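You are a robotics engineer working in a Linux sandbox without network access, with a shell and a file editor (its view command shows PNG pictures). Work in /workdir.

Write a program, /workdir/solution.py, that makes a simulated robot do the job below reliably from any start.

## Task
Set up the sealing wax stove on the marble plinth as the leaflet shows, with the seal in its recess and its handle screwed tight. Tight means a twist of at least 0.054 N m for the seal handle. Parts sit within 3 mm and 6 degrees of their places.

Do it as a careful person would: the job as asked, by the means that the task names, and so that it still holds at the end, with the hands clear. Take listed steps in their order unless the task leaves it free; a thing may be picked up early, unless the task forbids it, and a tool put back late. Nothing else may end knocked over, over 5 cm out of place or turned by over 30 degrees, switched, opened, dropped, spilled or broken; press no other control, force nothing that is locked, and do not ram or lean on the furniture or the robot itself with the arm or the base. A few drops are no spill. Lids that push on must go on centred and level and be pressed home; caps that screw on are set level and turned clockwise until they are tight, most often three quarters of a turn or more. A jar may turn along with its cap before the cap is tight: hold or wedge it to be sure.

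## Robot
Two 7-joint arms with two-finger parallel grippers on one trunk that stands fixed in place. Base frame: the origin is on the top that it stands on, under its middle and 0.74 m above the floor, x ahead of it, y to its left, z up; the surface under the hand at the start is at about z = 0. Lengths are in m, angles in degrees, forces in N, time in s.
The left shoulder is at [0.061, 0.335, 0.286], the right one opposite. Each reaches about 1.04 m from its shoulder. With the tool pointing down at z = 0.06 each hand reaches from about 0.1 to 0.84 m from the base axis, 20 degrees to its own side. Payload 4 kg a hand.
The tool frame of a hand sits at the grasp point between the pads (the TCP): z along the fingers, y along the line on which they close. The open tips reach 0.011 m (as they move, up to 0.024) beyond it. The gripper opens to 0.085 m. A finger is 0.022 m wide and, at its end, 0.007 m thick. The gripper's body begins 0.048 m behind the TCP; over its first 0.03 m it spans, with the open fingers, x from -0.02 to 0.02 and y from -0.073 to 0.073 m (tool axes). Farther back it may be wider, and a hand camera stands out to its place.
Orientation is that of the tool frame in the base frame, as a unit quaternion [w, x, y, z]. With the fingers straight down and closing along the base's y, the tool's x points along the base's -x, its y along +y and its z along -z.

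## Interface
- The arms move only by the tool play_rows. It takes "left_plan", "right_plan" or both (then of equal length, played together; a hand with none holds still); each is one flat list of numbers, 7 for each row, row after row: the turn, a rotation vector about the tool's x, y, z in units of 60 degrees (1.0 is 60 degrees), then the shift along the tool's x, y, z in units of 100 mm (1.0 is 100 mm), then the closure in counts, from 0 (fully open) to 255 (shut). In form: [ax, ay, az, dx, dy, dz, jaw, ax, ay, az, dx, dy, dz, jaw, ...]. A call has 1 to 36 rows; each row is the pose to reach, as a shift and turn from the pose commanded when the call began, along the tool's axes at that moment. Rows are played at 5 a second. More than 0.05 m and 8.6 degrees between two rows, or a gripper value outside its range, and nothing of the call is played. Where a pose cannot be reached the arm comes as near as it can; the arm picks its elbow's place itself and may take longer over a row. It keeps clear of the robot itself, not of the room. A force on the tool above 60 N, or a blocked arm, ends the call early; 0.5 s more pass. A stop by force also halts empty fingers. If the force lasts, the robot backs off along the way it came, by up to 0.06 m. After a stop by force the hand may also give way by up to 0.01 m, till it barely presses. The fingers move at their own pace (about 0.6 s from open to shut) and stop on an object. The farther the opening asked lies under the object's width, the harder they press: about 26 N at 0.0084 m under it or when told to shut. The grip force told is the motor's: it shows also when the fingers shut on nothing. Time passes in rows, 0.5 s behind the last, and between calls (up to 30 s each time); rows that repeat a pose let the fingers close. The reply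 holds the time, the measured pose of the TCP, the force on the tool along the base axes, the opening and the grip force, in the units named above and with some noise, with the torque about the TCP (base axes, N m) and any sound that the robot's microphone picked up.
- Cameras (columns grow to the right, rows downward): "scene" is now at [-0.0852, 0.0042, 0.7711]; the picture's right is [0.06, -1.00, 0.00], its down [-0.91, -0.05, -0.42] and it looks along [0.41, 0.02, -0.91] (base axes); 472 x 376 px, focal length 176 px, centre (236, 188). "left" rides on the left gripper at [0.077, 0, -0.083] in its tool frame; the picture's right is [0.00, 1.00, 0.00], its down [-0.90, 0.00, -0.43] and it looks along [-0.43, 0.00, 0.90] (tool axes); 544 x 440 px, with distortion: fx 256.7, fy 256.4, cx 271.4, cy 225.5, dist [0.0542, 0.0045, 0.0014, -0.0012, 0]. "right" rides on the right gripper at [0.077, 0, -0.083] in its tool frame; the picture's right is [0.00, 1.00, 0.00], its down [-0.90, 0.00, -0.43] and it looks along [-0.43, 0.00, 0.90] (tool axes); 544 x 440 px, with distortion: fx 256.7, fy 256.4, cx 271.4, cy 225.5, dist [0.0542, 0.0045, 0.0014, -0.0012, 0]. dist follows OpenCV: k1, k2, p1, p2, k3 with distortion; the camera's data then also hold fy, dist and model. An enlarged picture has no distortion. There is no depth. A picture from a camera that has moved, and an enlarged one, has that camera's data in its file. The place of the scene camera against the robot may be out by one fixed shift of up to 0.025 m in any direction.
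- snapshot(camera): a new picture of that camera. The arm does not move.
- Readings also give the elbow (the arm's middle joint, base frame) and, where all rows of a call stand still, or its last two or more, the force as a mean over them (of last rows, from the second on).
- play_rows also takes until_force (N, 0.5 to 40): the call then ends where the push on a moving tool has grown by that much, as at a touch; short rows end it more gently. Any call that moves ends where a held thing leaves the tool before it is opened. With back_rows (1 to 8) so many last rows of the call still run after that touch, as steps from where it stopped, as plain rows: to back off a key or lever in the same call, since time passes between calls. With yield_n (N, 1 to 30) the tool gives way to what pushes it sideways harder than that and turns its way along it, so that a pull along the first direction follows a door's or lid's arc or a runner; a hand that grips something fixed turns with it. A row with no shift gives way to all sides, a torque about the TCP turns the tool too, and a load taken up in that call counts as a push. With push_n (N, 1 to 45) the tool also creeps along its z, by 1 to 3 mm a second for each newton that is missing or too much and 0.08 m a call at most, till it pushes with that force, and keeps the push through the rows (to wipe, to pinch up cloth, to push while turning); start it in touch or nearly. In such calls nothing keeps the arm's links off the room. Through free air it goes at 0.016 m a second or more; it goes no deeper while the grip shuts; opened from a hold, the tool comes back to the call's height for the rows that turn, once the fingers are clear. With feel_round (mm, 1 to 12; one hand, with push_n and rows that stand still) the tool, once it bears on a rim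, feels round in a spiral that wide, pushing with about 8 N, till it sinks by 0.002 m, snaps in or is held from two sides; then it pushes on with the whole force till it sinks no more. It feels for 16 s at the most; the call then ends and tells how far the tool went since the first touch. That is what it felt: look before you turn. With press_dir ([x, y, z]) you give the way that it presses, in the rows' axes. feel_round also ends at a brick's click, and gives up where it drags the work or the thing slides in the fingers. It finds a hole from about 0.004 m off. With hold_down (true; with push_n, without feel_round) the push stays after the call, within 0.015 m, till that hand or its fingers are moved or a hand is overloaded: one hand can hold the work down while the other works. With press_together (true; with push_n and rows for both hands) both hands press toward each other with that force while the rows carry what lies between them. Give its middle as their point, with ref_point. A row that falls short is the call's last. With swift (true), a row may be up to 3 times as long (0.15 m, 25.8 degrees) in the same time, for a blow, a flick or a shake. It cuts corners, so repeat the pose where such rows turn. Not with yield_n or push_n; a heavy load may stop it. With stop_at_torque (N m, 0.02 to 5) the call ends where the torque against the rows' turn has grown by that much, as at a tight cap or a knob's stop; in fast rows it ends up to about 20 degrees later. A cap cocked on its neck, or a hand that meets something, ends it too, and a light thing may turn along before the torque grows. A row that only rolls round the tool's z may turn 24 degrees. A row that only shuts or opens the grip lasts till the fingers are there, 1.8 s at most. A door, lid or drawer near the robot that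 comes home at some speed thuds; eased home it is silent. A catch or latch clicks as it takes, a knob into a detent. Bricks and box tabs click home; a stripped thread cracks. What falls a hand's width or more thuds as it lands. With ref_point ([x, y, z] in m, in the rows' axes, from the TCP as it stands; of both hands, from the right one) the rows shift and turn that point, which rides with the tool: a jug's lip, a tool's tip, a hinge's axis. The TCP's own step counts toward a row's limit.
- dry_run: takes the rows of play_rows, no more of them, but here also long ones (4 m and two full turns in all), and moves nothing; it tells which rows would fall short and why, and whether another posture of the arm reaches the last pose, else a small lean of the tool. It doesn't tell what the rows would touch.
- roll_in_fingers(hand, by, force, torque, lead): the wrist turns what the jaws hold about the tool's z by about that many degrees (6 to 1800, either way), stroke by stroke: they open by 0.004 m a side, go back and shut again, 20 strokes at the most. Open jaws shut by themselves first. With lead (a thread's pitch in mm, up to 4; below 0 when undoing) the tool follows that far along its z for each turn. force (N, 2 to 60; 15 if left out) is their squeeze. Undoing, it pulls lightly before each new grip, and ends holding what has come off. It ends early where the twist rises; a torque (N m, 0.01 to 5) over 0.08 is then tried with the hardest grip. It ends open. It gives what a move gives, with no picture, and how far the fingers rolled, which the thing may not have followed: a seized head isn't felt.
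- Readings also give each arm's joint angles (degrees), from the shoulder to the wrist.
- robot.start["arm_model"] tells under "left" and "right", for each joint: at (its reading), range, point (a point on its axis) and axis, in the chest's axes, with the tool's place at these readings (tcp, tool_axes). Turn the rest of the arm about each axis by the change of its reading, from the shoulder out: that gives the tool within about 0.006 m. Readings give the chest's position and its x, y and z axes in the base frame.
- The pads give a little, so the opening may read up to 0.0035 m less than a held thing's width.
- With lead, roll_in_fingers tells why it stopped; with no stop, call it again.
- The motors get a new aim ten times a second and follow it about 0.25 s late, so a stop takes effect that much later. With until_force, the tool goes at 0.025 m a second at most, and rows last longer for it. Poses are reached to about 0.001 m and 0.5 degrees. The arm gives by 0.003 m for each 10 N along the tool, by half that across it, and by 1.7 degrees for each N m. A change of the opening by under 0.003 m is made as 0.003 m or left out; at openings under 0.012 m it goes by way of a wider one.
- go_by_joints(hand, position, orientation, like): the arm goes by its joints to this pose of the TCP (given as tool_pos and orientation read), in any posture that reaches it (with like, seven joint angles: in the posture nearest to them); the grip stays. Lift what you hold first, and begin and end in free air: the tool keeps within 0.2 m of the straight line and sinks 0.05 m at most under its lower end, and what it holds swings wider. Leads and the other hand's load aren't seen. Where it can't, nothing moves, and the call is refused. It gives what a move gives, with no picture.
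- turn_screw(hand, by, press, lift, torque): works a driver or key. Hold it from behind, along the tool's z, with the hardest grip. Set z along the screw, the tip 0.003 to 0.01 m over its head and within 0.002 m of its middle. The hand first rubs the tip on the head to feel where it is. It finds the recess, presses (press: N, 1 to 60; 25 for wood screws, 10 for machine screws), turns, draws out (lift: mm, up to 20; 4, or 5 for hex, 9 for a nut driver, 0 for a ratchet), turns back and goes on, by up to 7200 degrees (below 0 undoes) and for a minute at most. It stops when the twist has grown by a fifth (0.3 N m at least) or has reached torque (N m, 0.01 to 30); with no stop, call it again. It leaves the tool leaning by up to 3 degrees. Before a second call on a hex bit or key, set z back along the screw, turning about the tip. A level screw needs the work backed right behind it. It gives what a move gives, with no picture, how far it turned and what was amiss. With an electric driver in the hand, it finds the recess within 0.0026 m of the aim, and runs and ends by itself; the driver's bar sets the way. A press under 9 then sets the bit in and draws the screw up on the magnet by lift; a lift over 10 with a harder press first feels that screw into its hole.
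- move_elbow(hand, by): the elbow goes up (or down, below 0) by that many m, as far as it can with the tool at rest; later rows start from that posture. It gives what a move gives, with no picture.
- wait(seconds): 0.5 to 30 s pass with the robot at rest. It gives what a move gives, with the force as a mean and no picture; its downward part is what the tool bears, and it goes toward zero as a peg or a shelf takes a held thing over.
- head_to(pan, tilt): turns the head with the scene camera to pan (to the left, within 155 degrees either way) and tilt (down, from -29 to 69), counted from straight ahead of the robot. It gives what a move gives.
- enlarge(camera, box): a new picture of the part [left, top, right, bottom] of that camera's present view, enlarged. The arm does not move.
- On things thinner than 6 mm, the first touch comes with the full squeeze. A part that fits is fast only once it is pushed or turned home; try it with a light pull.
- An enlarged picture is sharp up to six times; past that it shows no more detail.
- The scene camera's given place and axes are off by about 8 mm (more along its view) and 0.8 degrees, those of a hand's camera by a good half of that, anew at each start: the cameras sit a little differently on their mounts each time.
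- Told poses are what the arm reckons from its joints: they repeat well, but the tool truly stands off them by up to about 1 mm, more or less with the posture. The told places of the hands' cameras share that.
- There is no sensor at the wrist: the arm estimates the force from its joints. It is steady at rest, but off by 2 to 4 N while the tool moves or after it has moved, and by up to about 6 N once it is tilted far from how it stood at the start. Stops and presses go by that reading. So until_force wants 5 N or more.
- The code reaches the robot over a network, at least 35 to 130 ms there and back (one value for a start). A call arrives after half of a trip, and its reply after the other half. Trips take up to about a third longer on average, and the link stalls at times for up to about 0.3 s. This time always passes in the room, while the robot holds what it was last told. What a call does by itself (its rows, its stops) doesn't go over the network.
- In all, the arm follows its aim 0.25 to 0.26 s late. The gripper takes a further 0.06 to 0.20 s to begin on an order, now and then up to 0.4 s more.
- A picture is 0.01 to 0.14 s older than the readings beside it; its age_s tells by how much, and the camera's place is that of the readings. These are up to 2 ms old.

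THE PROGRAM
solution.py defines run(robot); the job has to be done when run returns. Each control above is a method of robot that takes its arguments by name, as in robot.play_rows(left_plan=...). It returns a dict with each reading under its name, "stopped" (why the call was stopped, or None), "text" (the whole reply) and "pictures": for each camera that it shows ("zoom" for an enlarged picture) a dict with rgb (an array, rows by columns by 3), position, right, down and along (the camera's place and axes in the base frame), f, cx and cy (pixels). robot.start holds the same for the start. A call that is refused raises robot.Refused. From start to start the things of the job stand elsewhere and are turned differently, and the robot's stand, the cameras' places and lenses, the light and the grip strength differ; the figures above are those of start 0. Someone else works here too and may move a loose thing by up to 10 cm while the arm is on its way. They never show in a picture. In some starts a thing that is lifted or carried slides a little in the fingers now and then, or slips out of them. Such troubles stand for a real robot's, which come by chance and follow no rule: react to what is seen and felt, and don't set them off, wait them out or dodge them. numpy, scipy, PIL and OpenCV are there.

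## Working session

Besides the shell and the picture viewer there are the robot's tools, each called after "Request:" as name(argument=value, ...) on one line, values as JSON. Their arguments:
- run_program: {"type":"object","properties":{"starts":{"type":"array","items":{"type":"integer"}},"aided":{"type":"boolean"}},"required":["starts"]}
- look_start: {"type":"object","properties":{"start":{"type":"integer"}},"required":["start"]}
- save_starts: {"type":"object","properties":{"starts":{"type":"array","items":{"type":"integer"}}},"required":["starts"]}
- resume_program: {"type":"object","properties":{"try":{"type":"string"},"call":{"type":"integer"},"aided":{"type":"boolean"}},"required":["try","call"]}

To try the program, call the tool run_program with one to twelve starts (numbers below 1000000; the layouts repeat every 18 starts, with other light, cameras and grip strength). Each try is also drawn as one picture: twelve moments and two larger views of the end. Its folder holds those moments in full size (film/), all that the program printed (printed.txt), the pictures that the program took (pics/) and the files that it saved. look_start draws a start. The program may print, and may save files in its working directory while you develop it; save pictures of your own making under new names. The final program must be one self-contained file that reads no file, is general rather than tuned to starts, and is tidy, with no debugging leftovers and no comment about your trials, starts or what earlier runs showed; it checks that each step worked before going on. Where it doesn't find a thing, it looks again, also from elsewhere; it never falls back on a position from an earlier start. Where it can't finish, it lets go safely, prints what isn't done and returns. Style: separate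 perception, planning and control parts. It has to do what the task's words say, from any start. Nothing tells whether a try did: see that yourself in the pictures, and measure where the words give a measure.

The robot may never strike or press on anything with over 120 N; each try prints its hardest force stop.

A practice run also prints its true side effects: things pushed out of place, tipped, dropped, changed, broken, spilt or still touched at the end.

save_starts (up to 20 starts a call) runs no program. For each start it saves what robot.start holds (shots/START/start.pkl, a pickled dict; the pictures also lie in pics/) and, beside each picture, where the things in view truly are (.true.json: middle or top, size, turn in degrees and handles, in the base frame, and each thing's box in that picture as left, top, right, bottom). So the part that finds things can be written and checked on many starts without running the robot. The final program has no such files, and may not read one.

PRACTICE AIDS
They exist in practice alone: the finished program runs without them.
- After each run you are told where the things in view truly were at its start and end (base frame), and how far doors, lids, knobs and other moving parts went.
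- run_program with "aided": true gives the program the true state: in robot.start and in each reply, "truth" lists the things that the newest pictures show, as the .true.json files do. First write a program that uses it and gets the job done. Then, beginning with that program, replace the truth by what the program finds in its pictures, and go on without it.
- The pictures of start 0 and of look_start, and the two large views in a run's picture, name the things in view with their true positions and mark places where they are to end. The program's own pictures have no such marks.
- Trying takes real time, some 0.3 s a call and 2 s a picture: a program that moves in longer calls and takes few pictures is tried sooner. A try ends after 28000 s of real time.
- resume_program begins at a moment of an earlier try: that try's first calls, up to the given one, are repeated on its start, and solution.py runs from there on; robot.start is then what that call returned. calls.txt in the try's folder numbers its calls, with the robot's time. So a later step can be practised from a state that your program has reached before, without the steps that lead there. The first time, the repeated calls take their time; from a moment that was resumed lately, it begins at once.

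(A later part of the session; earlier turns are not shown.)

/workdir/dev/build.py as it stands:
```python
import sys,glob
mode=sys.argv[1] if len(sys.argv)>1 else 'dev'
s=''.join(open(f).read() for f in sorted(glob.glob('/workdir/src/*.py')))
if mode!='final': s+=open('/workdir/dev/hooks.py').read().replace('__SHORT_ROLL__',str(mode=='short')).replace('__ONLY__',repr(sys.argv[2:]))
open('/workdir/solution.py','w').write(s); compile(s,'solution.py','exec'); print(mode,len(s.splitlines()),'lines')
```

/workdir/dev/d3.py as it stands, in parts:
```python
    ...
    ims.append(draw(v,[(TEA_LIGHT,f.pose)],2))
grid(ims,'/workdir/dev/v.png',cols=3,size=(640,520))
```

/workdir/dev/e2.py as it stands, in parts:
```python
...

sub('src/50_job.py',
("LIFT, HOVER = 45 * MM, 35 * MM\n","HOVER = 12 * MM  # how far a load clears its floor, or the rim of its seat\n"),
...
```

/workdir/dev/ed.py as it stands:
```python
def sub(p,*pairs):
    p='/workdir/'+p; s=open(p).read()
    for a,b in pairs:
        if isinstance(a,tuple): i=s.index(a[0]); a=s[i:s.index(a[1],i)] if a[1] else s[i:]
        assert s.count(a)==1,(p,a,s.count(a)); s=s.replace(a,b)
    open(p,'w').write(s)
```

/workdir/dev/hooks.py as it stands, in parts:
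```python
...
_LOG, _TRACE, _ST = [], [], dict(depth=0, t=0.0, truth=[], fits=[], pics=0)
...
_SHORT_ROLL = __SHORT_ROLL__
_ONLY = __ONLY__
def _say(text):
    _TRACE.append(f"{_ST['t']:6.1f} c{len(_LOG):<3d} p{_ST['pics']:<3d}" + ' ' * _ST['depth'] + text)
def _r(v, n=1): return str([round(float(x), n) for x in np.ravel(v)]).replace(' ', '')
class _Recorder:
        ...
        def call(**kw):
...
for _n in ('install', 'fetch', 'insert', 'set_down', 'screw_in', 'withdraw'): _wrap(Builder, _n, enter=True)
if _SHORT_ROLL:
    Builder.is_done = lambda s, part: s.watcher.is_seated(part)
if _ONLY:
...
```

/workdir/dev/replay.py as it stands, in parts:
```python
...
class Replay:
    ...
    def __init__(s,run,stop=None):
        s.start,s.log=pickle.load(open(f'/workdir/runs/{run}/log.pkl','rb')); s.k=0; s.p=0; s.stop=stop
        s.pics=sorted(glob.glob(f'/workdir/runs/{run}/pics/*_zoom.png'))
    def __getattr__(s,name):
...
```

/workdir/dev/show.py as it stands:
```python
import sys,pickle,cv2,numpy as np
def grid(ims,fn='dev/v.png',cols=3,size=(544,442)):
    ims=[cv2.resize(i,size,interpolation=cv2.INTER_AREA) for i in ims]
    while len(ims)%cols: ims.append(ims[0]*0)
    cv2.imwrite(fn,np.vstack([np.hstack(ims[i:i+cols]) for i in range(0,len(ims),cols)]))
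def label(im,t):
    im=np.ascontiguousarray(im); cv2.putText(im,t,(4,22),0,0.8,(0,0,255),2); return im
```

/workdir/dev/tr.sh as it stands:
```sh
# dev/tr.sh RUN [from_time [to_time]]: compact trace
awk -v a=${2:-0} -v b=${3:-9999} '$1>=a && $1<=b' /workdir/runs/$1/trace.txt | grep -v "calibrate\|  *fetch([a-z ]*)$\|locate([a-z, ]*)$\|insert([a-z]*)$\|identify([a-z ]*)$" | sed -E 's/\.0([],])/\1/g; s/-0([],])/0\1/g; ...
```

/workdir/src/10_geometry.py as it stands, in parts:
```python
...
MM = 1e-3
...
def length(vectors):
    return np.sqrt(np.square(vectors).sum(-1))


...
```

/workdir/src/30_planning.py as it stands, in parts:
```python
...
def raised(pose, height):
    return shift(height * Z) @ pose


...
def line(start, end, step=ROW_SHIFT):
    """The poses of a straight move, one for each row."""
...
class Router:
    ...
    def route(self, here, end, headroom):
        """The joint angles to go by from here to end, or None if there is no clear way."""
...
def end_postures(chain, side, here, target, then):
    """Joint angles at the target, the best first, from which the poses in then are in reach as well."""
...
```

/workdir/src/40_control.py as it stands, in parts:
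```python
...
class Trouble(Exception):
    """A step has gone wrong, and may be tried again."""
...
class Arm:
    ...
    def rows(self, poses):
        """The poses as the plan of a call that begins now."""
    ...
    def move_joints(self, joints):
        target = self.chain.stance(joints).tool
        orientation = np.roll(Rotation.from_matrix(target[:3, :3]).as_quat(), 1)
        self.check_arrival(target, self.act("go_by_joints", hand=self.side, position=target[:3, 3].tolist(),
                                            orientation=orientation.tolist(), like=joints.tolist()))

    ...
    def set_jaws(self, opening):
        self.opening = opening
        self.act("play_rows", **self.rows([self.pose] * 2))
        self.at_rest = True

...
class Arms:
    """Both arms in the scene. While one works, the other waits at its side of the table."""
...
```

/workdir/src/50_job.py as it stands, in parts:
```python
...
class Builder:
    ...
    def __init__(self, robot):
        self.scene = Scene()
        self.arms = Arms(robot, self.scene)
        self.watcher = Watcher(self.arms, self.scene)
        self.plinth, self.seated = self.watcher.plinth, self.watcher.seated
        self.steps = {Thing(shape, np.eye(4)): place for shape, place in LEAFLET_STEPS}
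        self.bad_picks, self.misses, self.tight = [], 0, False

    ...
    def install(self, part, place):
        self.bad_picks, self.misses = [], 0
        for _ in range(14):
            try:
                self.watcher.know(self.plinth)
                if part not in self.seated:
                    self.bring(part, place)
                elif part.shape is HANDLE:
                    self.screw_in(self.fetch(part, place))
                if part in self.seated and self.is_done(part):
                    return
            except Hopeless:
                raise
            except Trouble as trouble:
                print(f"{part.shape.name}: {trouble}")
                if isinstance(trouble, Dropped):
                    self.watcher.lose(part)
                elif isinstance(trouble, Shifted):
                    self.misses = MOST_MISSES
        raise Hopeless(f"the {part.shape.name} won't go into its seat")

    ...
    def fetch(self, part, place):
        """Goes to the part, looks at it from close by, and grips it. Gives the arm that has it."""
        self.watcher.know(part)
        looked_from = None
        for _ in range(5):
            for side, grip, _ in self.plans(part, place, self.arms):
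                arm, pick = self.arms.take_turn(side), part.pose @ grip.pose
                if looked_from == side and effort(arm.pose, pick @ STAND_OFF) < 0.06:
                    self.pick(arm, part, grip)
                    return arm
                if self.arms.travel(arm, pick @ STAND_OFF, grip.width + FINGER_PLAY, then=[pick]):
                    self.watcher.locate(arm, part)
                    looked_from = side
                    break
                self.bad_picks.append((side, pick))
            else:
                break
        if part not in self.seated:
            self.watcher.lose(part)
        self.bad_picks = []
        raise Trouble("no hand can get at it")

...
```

```bash
cd /workdir/dev && cat > e6.py <<'EOF'
from ed import sub
sub('dev/hooks.py',
("_ONLY = __ONLY__\n","_ONLY = __ONLY__\n_DROPS = {w.split('=')[0]: int(w.split('=')[1]) for w in _ONLY if '=' in w}; _ONLY = [w for w in _ONLY if '=' not in w]\n"),
("if _SHORT_ROLL:\n    Builder",'''if _DROPS:  # stress test: let the load fall somewhere on its way
    _travel, _left = Arms.travel, {}
    def _dropping(s, arm, target, opening=None, then=()):
        part = arm.load
        if part and then and _left.setdefault(part, _DROPS.get(part.shape.name.split()[-1], 0)) > 0:
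            router = s.router(arm, 0)
            way = next(filter(None, (router.route(arm.joints, e, 0) for e in end_postures(arm.chain, arm.side, arm.joints, target, then))), None)
            if way:
                _left[part] -= 1; way = np.array([arm.joints] + way); rng = np.random.default_rng(int(_ST['t'] * 100))
                run = np.r_[0, np.cumsum(length(np.diff(way, axis=0)))]; cut = min(run[-1], rng.uniform(0.1, 1.15) * run[-1])
                for q in way[1:][run[1:] < cut]: arm.move_joints(q)
                arm.move_joints(np.array([np.interp(cut, run, c) for c in way.T]))
                _say(f'DROP {part.shape.name} at {_r(part.middle / MM, 0)} bottom {part.bottom / MM:.0f}')
                arm.opening = min(85, arm.grip.width + 22); arm.call('play_rows', **arm.rows([arm.pose] * 4))
                arm.call('play_rows', **arm.rows(line(arm.pose, raised(arm.pose, 0.03)))); arm.set_jaws(0)
        return _travel(s, arm, target, opening, then)
    Arms.travel = _dropping
if _SHORT_ROLL:
    Builder'''))
sub('src/50_job.py',
('''        self.bad_picks, self.misses = [], 0
        for _ in range(14):''','''        self.bad_picks, self.misses, self.fruitless = [], 0, 0
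        for _ in range(14):'''),
('''        self.bad_picks = []
        raise Trouble("no hand can get at it")''','''        self.bad_picks, self.fruitless = [], self.fruitless + 1
        raise (Trouble if self.fruitless < 3 else Hopeless)(f"no hand can get at the {part.shape.name}")'''),
("self.bad_picks, self.misses, self.tight = [], 0, False","self.bad_picks, self.misses, self.fruitless, self.tight = [], 0, 0, False"))
EOF
python e6.py; cd ..; python dev/build.py short light pillar light=2 pillar=2
```

```text
short 1975 lines
```

Request:
run_program(starts=[5,0,3,13], aided=true)

```text
start 5: the program ran to its end; ended at 339 s after 220 calls; force stops 0; side effects: none; picture: runs/018_start5/film.png
truly, at the start (base frame, m): marble plinth middle [0.341, -0.147, 0.026], turned -179.0 degrees; tea light middle [0.31, -0.038, 0.019], turned -23.0 degrees; brass pillar middle [0.26, 0.235, 0.046], turned -90.0 degrees; brass pillar middle [0.26, 0.175, 0.046], turned -90.0 degrees; brass pillar middle [0.33, 0.235, 0.046], turned -90.0 degrees; brass pillar middle [0.33, 0.175, 0.046], turned -90.0 degrees; stove plate middle [0.36, 0.095, 0.027], turned -90.0 degrees; melting spoon middle [0.417, -0.323, 0.024], turned -43.0 degrees; square seal head middle [0.171, -0.287, 0.014], turned 138.0 degrees; seal handle middle [0.131, -0.166, 0.013], turned -116.0 degrees; wax stove leaflet middle [0.6, -0.046, 0.133], turned -88.0 degrees; blue project board middle [0.34, -0.065, 0.012], turned -90.0 degrees; towel middle [0.315, 0.558, 0.008], its own corners [[0.434, 0.708, 0.003], [0.252, 0.722, 0.001], [0.238, 0.407, 0.001], [0.367, 0.402, 0.001]], 44% lying open
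truly, at the end (base frame, m): marble plinth middle [0.341, -0.147, 0.026], turned -179.0 degrees; tea light middle [0.375, -0.146, 0.043], turned 35.0 degrees; brass pillar middle [0.369, 0.069, 0.017], turned 105.0 degrees; brass pillar middle [0.397, -0.124, 0.059], turned -42.0 degrees; brass pillar middle [0.33, 0.235, 0.046], turned -90.0 degrees; brass pillar middle [0.33, 0.175, 0.046], turned -90.0 degrees; stove plate middle [0.36, 0.095, 0.027], turned -90.0 degrees; melting spoon middle [0.417, -0.323, 0.024], turned -43.0 degrees; square seal head middle [0.171, -0.287, 0.014], turned 138.0 degrees; seal handle middle [0.131, -0.166, 0.013], turned -116.0 degrees; towel middle [0.315, 0.558, 0.008], its own corners [[0.434, 0.708, 0.003], [0.252, 0.722, 0.001], [0.238, 0.407, 0.001], [0.367, 0.402, 0.001]], 44% lying open
tea light: it has slipped out of the fingers
tea light: it is no longer where it was
tea light: it has slipped out of the fingers
pillar: it has slipped out of the fingers
pillar: it is no longer where it was
pillar: it has slipped out of the fingers
pillar: it is no longer where it was
pillar: it has slipped out of the fingers
pillar: no hand can get at the pillar
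pillar: no hand can get at the pillar
Stopped: no hand can get at the pillar
Not done: a pillar isn't in its place; a plate isn't in its place; a spoon isn't in its place; a seal head isn't in its place; a seal handle isn't in its place; the seal's handle isn't tight.

start 0: the program ran to its end; ended at 763 s after 504 calls; force stops 0; side effects: none; picture: runs/018_start0/film.png
truly, at the start (base frame, m): marble plinth middle [0.335, 0.036, 0.026], turned 160.0 degrees; tea light middle [0.25, 0.219, 0.019], turned 139.0 degrees; brass pillar middle [0.26, 0.275, 0.046], turned -90.0 degrees; brass pillar middle [0.33, 0.275, 0.046], turned -90.0 degrees; stove plate middle [0.36, 0.195, 0.027], turned -90.0 degrees; melting spoon middle [0.356, -0.285, 0.024], turned -109.0 degrees; square seal head middle [0.188, -0.261, 0.014], turned 88.0 degrees; seal handle middle [0.147, -0.047, 0.013], turned -99.0 degrees; blue project board middle [0.34, 0.035, 0.012], turned -90.0 degrees; wax stove leaflet middle [0.612, -0.038, 0.133], turned -89.0 degrees; towel middle [0.315, 0.658, 0.008], its own corners [[0.434, 0.808, 0.003], [0.252, 0.822, 0.001], [0.238, 0.507, 0.001], [0.368, 0.501, 0.001]], 44% lying open
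truly, at the end (base frame, m): marble plinth middle [0.335, 0.036, 0.026], turned 160.0 degrees; tea light middle [0.368, 0.024, 0.043], turned 113.0 degrees; brass pillar middle [0.38, -0.003, 0.059], turned -37.0 degrees; brass pillar middle [0.394, 0.036, 0.059], turned -136.0 degrees; brass pillar middle [0.355, 0.051, 0.059], turned -93.0 degrees; brass pillar middle [0.341, 0.011, 0.059], turned -100.0 degrees; stove plate middle [0.36, 0.195, 0.027], turned -90.0 degrees; melting spoon middle [0.356, -0.285, 0.024], turned -109.0 degrees; square seal head middle [0.188, -0.261, 0.014], turned 88.0 degrees; seal handle middle [0.147, -0.047, 0.013], turned -99.0 degrees; towel middle [0.315, 0.658, 0.008], its own corners [[0.434, 0.808, 0.003], [0.252, 0.822, 0.001], [0.238, 0.507, 0.001], [0.368, 0.501, 0.001]], 44% lying open
tea light: it has slipped out of the fingers
tea light: it has slipped out of the fingers
pillar: it has slipped out of the fingers
pillar: it has slipped out of the fingers
pillar: it is no longer where it was
pillar: it has slipped out of the fingers
pillar: it has slipped out of the fingers
pillar: the fingers didn't get hold of it
pillar: it has slipped out of the fingers
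pillar: it has slipped out of the fingers
pillar: it has slipped out of the fingers
pillar: it has slipped out of the fingers
Not done: a plate isn't in its place; a spoon isn't in its place; a seal head isn't in its place; a seal handle isn't in its place; the seal's handle isn't tight.

start 3: the program ran to its end; ended at 288 s after 172 calls; force stops 0; side effects: none; picture: runs/018_start3/film.png
truly, at the start (base frame, m): marble plinth middle [0.321, -0.135, 0.026], turned 166.0 degrees; tea light middle [0.436, -0.03, 0.019], turned 86.0 degrees; brass pillar middle [0.33, 0.235, 0.046], turned -90.0 degrees; brass pillar middle [0.33, 0.175, 0.046], turned -90.0 degrees; stove plate middle [0.36, 0.095, 0.027], turned -90.0 degrees; melting spoon middle [0.302, -0.312, 0.019], turned 102.0 degrees; square seal head middle [0.164, -0.116, 0.014], turned 19.0 degrees; seal handle middle [0.152, -0.31, 0.013], turned -124.0 degrees; wax stove leaflet middle [0.613, -0.042, 0.133], turned -90.0 degrees; blue project board middle [0.34, -0.065, 0.012], turned -90.0 degrees
truly, at the end (base frame, m): marble plinth middle [0.321, -0.135, 0.026], turned 166.0 degrees; tea light middle [0.355, -0.144, 0.043], turned 91.0 degrees; brass pillar middle [0.399, -0.163, 0.041], turned 125.0 degrees; brass pillar middle [0.38, -0.129, 0.059], turned 25.0 degrees; brass pillar middle [0.33, 0.235, 0.046], turned -90.0 degrees; brass pillar middle [0.33, 0.175, 0.046], turned -90.0 degrees; stove plate middle [0.36, 0.095, 0.027], turned -90.0 degrees; melting spoon middle [0.301, -0.312, 0.019], turned 102.0 degrees; square seal head middle [0.164, -0.116, 0.014], turned 19.0 degrees; seal handle middle [0.152, -0.31, 0.013], turned -124.0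 degrees; towel middle [0.315, 0.558, 0.008], its own corners [[0.434, 0.708, 0.003], [0.252, 0.722, 0.001], [0.238, 0.407, 0.001], [0.368, 0.401, 0.001]], 44% lying open
tea light: it has slipped out of the fingers
tea light: it has slipped out of the fingers
pillar: it has slipped out of the fingers
pillar: it has slipped out of the fingers
pillar: it has slipped out of the fingers
pillar: no hand can get at the pillar
pillar: no hand can get at the pillar
Stopped: no hand can get at the pillar
Not done: a pillar isn't in its place; a plate isn't in its place; a spoon isn't in its place; a seal head isn't in its place; a seal handle isn't in its place; the seal's handle isn't tight.

start 13: the program ran to its end; ended at 184 s after 118 calls; force stops 0; side effects: none; picture: runs/018_start13/film.png
truly, at the start (base frame, m): marble plinth middle [0.383, -0.13, 0.026], turned -170.0 degrees; tea light middle [0.424, 0.012, 0.019], turned 34.0 degrees; brass pillar middle [0.33, 0.285, 0.046], turned -90.0 degrees; brass pillar middle [0.33, 0.225, 0.046], turned -90.0 degrees; stove plate middle [0.36, 0.145, 0.027], turned -90.0 degrees; melting spoon middle [0.398, -0.325, 0.024], turned -76.0 degrees; square seal head middle [0.174, -0.054, 0.012], turned 26.0 degrees; seal handle middle [0.163, -0.145, 0.013], turned -161.0 degrees; wax stove leaflet middle [0.609, 0.049, 0.133], turned -92.0 degrees; blue project board middle [0.34, -0.015, 0.012], turned -90.0 degrees; towel middle [0.315, 0.608, 0.008], its own corners [[0.434, 0.758, 0.003], [0.252, 0.772, 0.001], [0.238, 0.457, 0.001], [0.367, 0.452, 0.001]], 44% lying open
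truly, at the end (base frame, m): marble plinth middle [0.383, -0.13, 0.026], turned -170.0 degrees; tea light middle [0.418, -0.124, 0.043], turned 10.0 degrees; brass pillar middle [0.502, -0.063, 0.006], turned -7.0 degrees; brass pillar middle [0.33, 0.285, 0.046], turned -90.0 degrees; brass pillar middle [0.33, 0.225, 0.046], turned -90.0 degrees; stove plate middle [0.36, 0.145, 0.027], turned -90.0 degrees; melting spoon middle [0.398, -0.325, 0.024], turned -76.0 degrees; square seal head middle [0.174, -0.054, 0.012], turned 26.0 degrees; seal handle middle [0.163, -0.145, 0.013], turned -161.0 degrees; towel middle [0.315, 0.608, 0.008], its own corners [[0.434, 0.758, 0.003], [0.252, 0.772, 0.001], [0.238, 0.457, 0.001], [0.367, 0.452, 0.001]], 44% lying open
tea light: it has slipped out of the fingers
tea light: it has slipped out of the fingers
pillar: it has slipped out of the fingers
pillar: it has slipped out of the fingers
pillar: no hand can get at the pillar
pillar: no hand can get at the pillar
Stopped: no hand can get at the pillar
Not done: a pillar isn't in its place; a plate isn't in its place; a spoon isn't in its place; a seal head isn't in its place; a seal handle isn't in its place; the seal's handle isn't tight.
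```

```bash
cd /workdir; for s in 5 0 3 13; do echo == $s; W=150 bash dev/tr.sh 018_start$s | grep "DROP\|TROUBLE\|STOP\|REFUSED\|END\|set_down\|accept(tea light) [a-zA-Z]* s[^ ]* \[\|accept(pillar) [a-zA-Z]* s[^ ]* \[\|NO" | grep -v "slipped" | head -48; done
```

```text
== 5
 20.9 c13 p9 accept(tea light) ok s[0.84] [312.4,-37.5,19.2] err[2.4,0.5,0.2] tilt 0/0
 54.2 c27 p14 DROP tea light at [338,-80,60] bottom 52
 66.8 c36 p17 accept(tea light) ok s[0.63] [378.2,-145.1,42.8] err[37.2,-76.1,12.8] tilt 0/90
 74.0 c40 p18 accept(tea light) NO s[0.61,0.41] d[2.6,-1.1,2] r[6.5,-3.1,3.5] err[39.8,-77.1,14.8] tilt 7/90
 74.0 c40 p18 locate(left,tea light) TROUBLE it is no longer where it was
 78.1 c47 p23 accept(tea light) ok s[0.54] [342.4,-70.4,30] err[1.4,-1.4,0] tilt 90/90
 107.9 c58 p25 set_down(right)
 109.8 c59 p25 DROP tea light at [325,-73,43] bottom 23
 121.8 c67 p27 accept(tea light) ok s[0.63] [317.6,-39.9,18.9] err[1.6,0.1,-0.1] tilt 0/180
 165.7 c99 p34 DROP pillar at [397,-125,80] bottom 47
 175.4 c107 p36 accept(pillar) ok s[0.48] [400.5,-125.1,68] err[3.5,-0.1,9] tilt 1/0
 181.3 c111 p37 accept(pillar) NO s[0.47,0.41] d[0.7,-1.8,-0.1] r[-0.1,-0.3,-5.9] err[4.2,-1.9,8.8] tilt 0/0
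 181.3 c111 p37 locate(right,pillar) TROUBLE it is no longer where it was
 186.0 c115 p39 accept(pillar) NO s[0.47] [400.8,-125.1,68] err[3.8,-0.1,9] tilt 0/0
 189.9 c119 p41 accept(pillar) ok s[0.57] [400.3,-127.3,68] err[3.3,-2.3,9] tilt 1/0
 196.1 c125 p44 accept(pillar) NO s[0.48] d[2,4.3,0.1] r[-2.4,3.1,0] err[5.3,2,9] tilt 3/0
 206.1 c130 p45 DROP pillar at [398,-126,88] bottom 55
 216.0 c138 p47 accept(pillar) ok s[0.49] [453.1,-126,25.5] err[1.1,0,-1.5] tilt 67/114
 234.0 c146 p48 accept(pillar) NO s[0.49,0.64] d[-1.5,0.2,-12.9] r[0.6,-3.5,-0.4] err[-0.3,0.2,-14.4] tilt 70/114
 234.0 c146 p48 locate(left,pillar) TROUBLE it is no longer where it was
 239.9 c150 p50 accept(pillar) NO s[0.48] [449.9,-126.9,16.8] err[-2.1,-0.9,-10.2] tilt 90/114
 245.2 c154 p52 accept(pillar) ok s[0.59] [451,-126.5,26] err[-1,-0.5,-1] tilt 66/114
 302.7 c194 p59 DROP pillar at [430,-85,84] bottom 51
 312.3 c202 p61 accept(pillar) ok s[0.51] [369.6,66.2,18.1] err[0.6,-2.8,1.1] tilt 86/90
 312.3 c202 p61 fetch(pillar) TROUBLE no hand can get at the pillar
 318.1 c207 p64 accept(pillar) ok s[0.49] [369,67.9,16.8] err[0,-1.1,-0.2] tilt 90/90
 318.1 c207 p64 fetch(pillar) TROUBLE no hand can get at the pillar
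 324.1 c212 p67 accept(pillar) NO s[0.46] [369.1,67.8,16.9] err[0.1,-1.2,-0.1] tilt 90/90
 324.1 c212 p67 accept(pillar) NO s[0.29] [376.2,70.8,16.8] err[7.2,1.8,-0.2] tilt 90/90
 329.2 c219 p72 accept(pillar) ok s[0.56] [369.8,68.2,16.9] err[0.8,-0.8,-0.1] tilt 90/90
 329.2 c219 p72 fetch(pillar) TROUBLE no hand can get at the pillar
 338.6 c220 p72 END cpu 70
== 0
 18.0 c19 p15 accept(tea light) ok s[0.84] [249.4,219.6,19.1] err[-0.6,0.6,0.1] tilt 0/0
 60.2 c35 p21 DROP tea light at [367,25,60] bottom 52
 70.1 c43 p23 accept(tea light) ok s[0.77] [366.3,23.4,43] err[-1.7,-1.6,0] tilt 0/0
 85.0 c52 p25 DROP tea light at [367,25,59] bottom 51
 94.3 c60 p27 accept(tea light) ok s[0.78] [366.4,23.2,43] err[-1.6,-1.8,0] tilt 0/0
 135.9 c89 p34 DROP pillar at [372,113,70] bottom 37
 145.5 c97 p36 accept(pillar) ok s[0.68] [369,98.1,27.2] err[-1,-1.9,-1.8] tilt 119/61
 178.9 c110 p38 DROP pillar at [393,36,79] bottom 46
 190.8 c118 p40 accept(pillar) NO s[0.46] [397.4,36.9,67.9] err[2.4,0.9,8.9] tilt 0/180
 194.9 c122 p42 accept(pillar) ok s[0.5] [395.6,40.3,67.9] err[0.6,4.3,8.9] tilt 0/180
 201.3 c126 p43 accept(pillar) NO s[0.43,0.47] d[3.8,-4.1,-0.4] r[0.3,2.7,-0.1] err[4.4,0.2,8.6] tilt 3/180
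 201.3 c126 p43 locate(left,pillar) TROUBLE it is no longer where it was
 206.4 c130 p45 accept(pillar) NO s[0.46] [397.2,37.4,68] err[2.2,1.4,9] tilt 1/180
 210.4 c134 p47 accept(pillar) ok s[0.51] [395.3,40.6,68] err[0.3,4.6,9] tilt 1/180
 231.0 c148 p50 creep() NO left[-0.1,-1.1,2.1]
 238.1 c156 p51 creep() NO left[1.5,-0.6,1.9]
 238.8 c157 p51 set_down(left)
 292.2 c201 p60 DROP pillar at [366,66,91] bottom 58
 304.6 c209 p62 accept(pillar) ok s[0.54] [365.4,64.3,68] err[-0.6,0.3,0] tilt 0/0
 321.4 c219 p64 DROP pillar at [371,47,95] bottom 62
 330.2 c227 p66 accept(pillar) ok s[0.72] [430.6,170,16.7] err[-0.4,1,-0.3] tilt 90/90
 347.0 c235 p68 set_down(left)
 385.1 c257 p71 fetch(pillar) TROUBLE the fingers didn't get hold of it
 458.2 c300 p81 DROP pillar at [340,12,90] bottom 57
 467.8 c308 p83 accept(pillar) NO s[0.44] [342.9,12.2,68] err[1.9,1.2,9] tilt 0/0
 472.6 c312 p85 accept(pillar) NO s[0.48] [343,16.3,68] err[2,5.3,9] tilt 0/0
 479.2 c316 p87 accept(pillar) ok s[0.5] [339.5,4.9,68] err[-1.5,-6.1,9] tilt 0/0
 498.6 c328 p91 DROP pillar at [340,12,96] bottom 63
 507.5 c336 p93 accept(pillar) ok s[0.5] [335.6,10.6,68] err[-0.4,0.6,0] tilt 0/0
 550.2 c364 p100 DROP pillar at [358,283,71] bottom 38
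 560.4 c372 p102 accept(pillar) ok s[0.69] [358.5,283.3,44] err[-0.5,0.3,0] tilt 0/0
 580.9 c384 p104 DROP pillar at [355,51,78] bottom 45
 590.4 c392 p106 accept(pillar) NO s[0.46] [357.1,52.1,68] err[2.1,1.1,9] tilt 1/0
 595.0 c396 p108 accept(pillar) NO s[0.46] [357.5,54.9,68] err[2.5,3.9,9] tilt 0/0
 601.8 c400 p110 accept(pillar) NO s[0.73] [358.4,63.5,44.8] err[3.4,12.5,-14.2] tilt 0/0
 601.8 c400 p110 accept(pillar) NO s[0.73] [358.4,63.5,44.8] err[3.4,12.5,-14.2] tilt 0/0
 612.3 c408 p115 accept(pillar) NO s[0.33] [331.9,621.5,33] err[-62.1,585.5,-26] tilt 0/180
 612.3 c408 p115 accept(pillar) NO s[0.24] [303,701,5.8] err[-91,665,-53.2] tilt 90/180
 612.3 c408 p115 accept(pillar) NO s[0.16] [290,539.9,33] err[-104,503.9,-26] tilt 0/180
 612.3 c408 p115 accept(pillar) NO s[0.14] [338.9,777,5.8] err[-55.1,741,-53.2] tilt 90/180
 638.1 c423 p120 accept(pillar) NO s[0.43] [351.5,50.4,68] err[-3.5,-0.6,9] tilt 0/0
 651.4 c432 p125 accept(pillar) NO s[0.28] [309.4,705.4,33] err[-84.6,669.4,-26] tilt 0/180
 651.4 c432 p125 accept(pillar) NO s[0.23] [308.9,628.1,33] err[-85.1,592.1,-26] tilt 0/180
 651.4 c432 p125 accept(pillar) NO s[0.16] [265.3,567.8,33] err[-128.7,531.8,-26] tilt 0/180
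 651.4 c432 p125 accept(pillar) NO s[0.15] [349.3,774.9,5.8] err[-44.7,738.9,-53.2] tilt 90/180
 680.4 c441 p128 accept(pillar) NO s[0.68] [352.4,68.1,40.3] err[-2.6,17.1,-18.7] tilt 0/0
 680.4 c441 p128 accept(pillar) NO s[0.68] [352.4,68.1,40.3] err[-2.6,17.1,-18.7] tilt 0/0
 685.5 c446 p131 accept(pillar) ok s[0.53] [349,48.4,67.9] err[-6,-2.6,8.9] tilt 0/0
== 3
 21.9 c14 p9 accept(tea light) ok s[0.87] [437.2,-29.4,19] err[1.2,0.6,0] tilt 0/0
 54.8 c27 p14 DROP tea light at [428,-47,42] bottom 34
 66.6 c35 p16 accept(tea light) ok s[0.84] [427.9,-46.8,19.3] err[-0.1,-1.8,0.3] tilt 0/0
 82.6 c45 p18 DROP tea light at [372,-125,60] bottom 52
 91.5 c53 p20 accept(tea light) ok s[0.77] [377.5,-116.9,48.5] err[-1.5,0.1,2.5] tilt 21/10
 146.4 c87 p28 DROP pillar at [373,-26,70] bottom 37
 158.5 c95 p30 accept(pillar) ok s[0.66] [343.8,-11.7,16.7] err[0.8,0.3,-0.3] tilt 90/90
 178.4 c105 p32 DROP pillar at [339,-90,72] bottom 55
 191.1 c113 p34 accept(pillar) ok s[0.57] [310.3,-1.7,16.7] err[1.3,-0.7,-0.3] tilt 90/90
 257.1 c154 p41 DROP pillar at [377,-134,139] bottom 106
 270.3 c162 p43 accept(pillar) ok s[0.71] [398.8,-164.3,40.8] err[-0.2,-1.3,-0.2] tilt 92/91
 270.3 c162 p43 fetch(pillar) TROUBLE no hand can get at the pillar
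 275.1 c166 p45 accept(pillar) ok s[0.68] [398.9,-164.2,40.8] err[-0.1,-1.2,-0.2] tilt 92/91
 275.1 c166 p45 fetch(pillar) TROUBLE no hand can get at the pillar
 279.3 c170 p47 accept(pillar) ok s[0.69] [398.9,-164.2,40.8] err[-0.1,-1.2,-0.2] tilt 92/91
 279.3 c170 p47 fetch(pillar) TROUBLE no hand can get at the pillar
 287.9 c172 p47 END cpu 45
== 13
 18.7 c13 p9 accept(tea light) ok s[0.85] [422.6,13.3,18.8] err[-1.4,1.3,-0.2] tilt 0/0
 52.5 c27 p14 DROP tea light at [426,-80,61] bottom 53
 63.0 c35 p16 accept(tea light) ok s[0.81] [427,-80.1,43.1] err[1,0.9,0.1] tilt 0/0
 77.5 c44 p18 DROP tea light at [423,-98,60] bottom 52
 86.6 c52 p20 accept(tea light) ok s[0.76] [424.5,-92.8,46.3] err[0.5,1.2,0.3] tilt 11/11
 130.6 c83 p27 DROP pillar at [434,-98,80] bottom 47
 141.6 c91 p29 accept(pillar) ok s[0.52] [437.3,-98.2,67.9] err[2.3,0.8,8.9] tilt 0/0
 156.7 c100 p31 DROP pillar at [435,-99,89] bottom 56
 165.6 c108 p33 accept(pillar) ok s[0.86] [502.8,-62,5.8] err[0.8,1,-0.2] tilt 90/90
 165.6 c108 p33 fetch(pillar) TROUBLE no hand can get at the pillar
 170.6 c112 p35 accept(pillar) ok s[0.88] [502.8,-61.9,5.8] err[0.8,1.1,-0.2] tilt 90/90
 170.6 c112 p35 fetch(pillar) TROUBLE no hand can get at the pillar
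 175.4 c116 p37 accept(pillar) ok s[0.88] [502.9,-61.9,5.8] err[0.9,1.1,-0.2] tilt 90/90
 175.4 c116 p37 fetch(pillar) TROUBLE no hand can get at the pillar
 183.5 c118 p37 END cpu 40
```

```bash
cd /workdir/dev && cat > sh2.py <<'EOF'
"""python sh2.py RUN:pic,pic RUN:pic ..."""
import sys,glob,cv2
from show import *
ims=[]
for a in sys.argv[1:]:
    run,ks=a.split(':'); run=run.replace('_','_start'); fs=sorted(glob.glob(f'/workdir/runs/{run}/pics/*_zoom.png'))
    ims+=[label(cv2.imread(fs[int(k)-1]),f"{a.split(':')[0]}:{k}") for k in ks.split(',')]
grid(ims,'/workdir/dev/v.png',cols=4 if len(ims)>6 else 3,size=(400,325) if len(ims)>6 else (544,442))
EOF
python sh2.py 018_5:17,18,23,24,25,27,28,31,64,72 018_3:43,20 018_13:32,33,9 018_0:23
```

```text
(no output)
```

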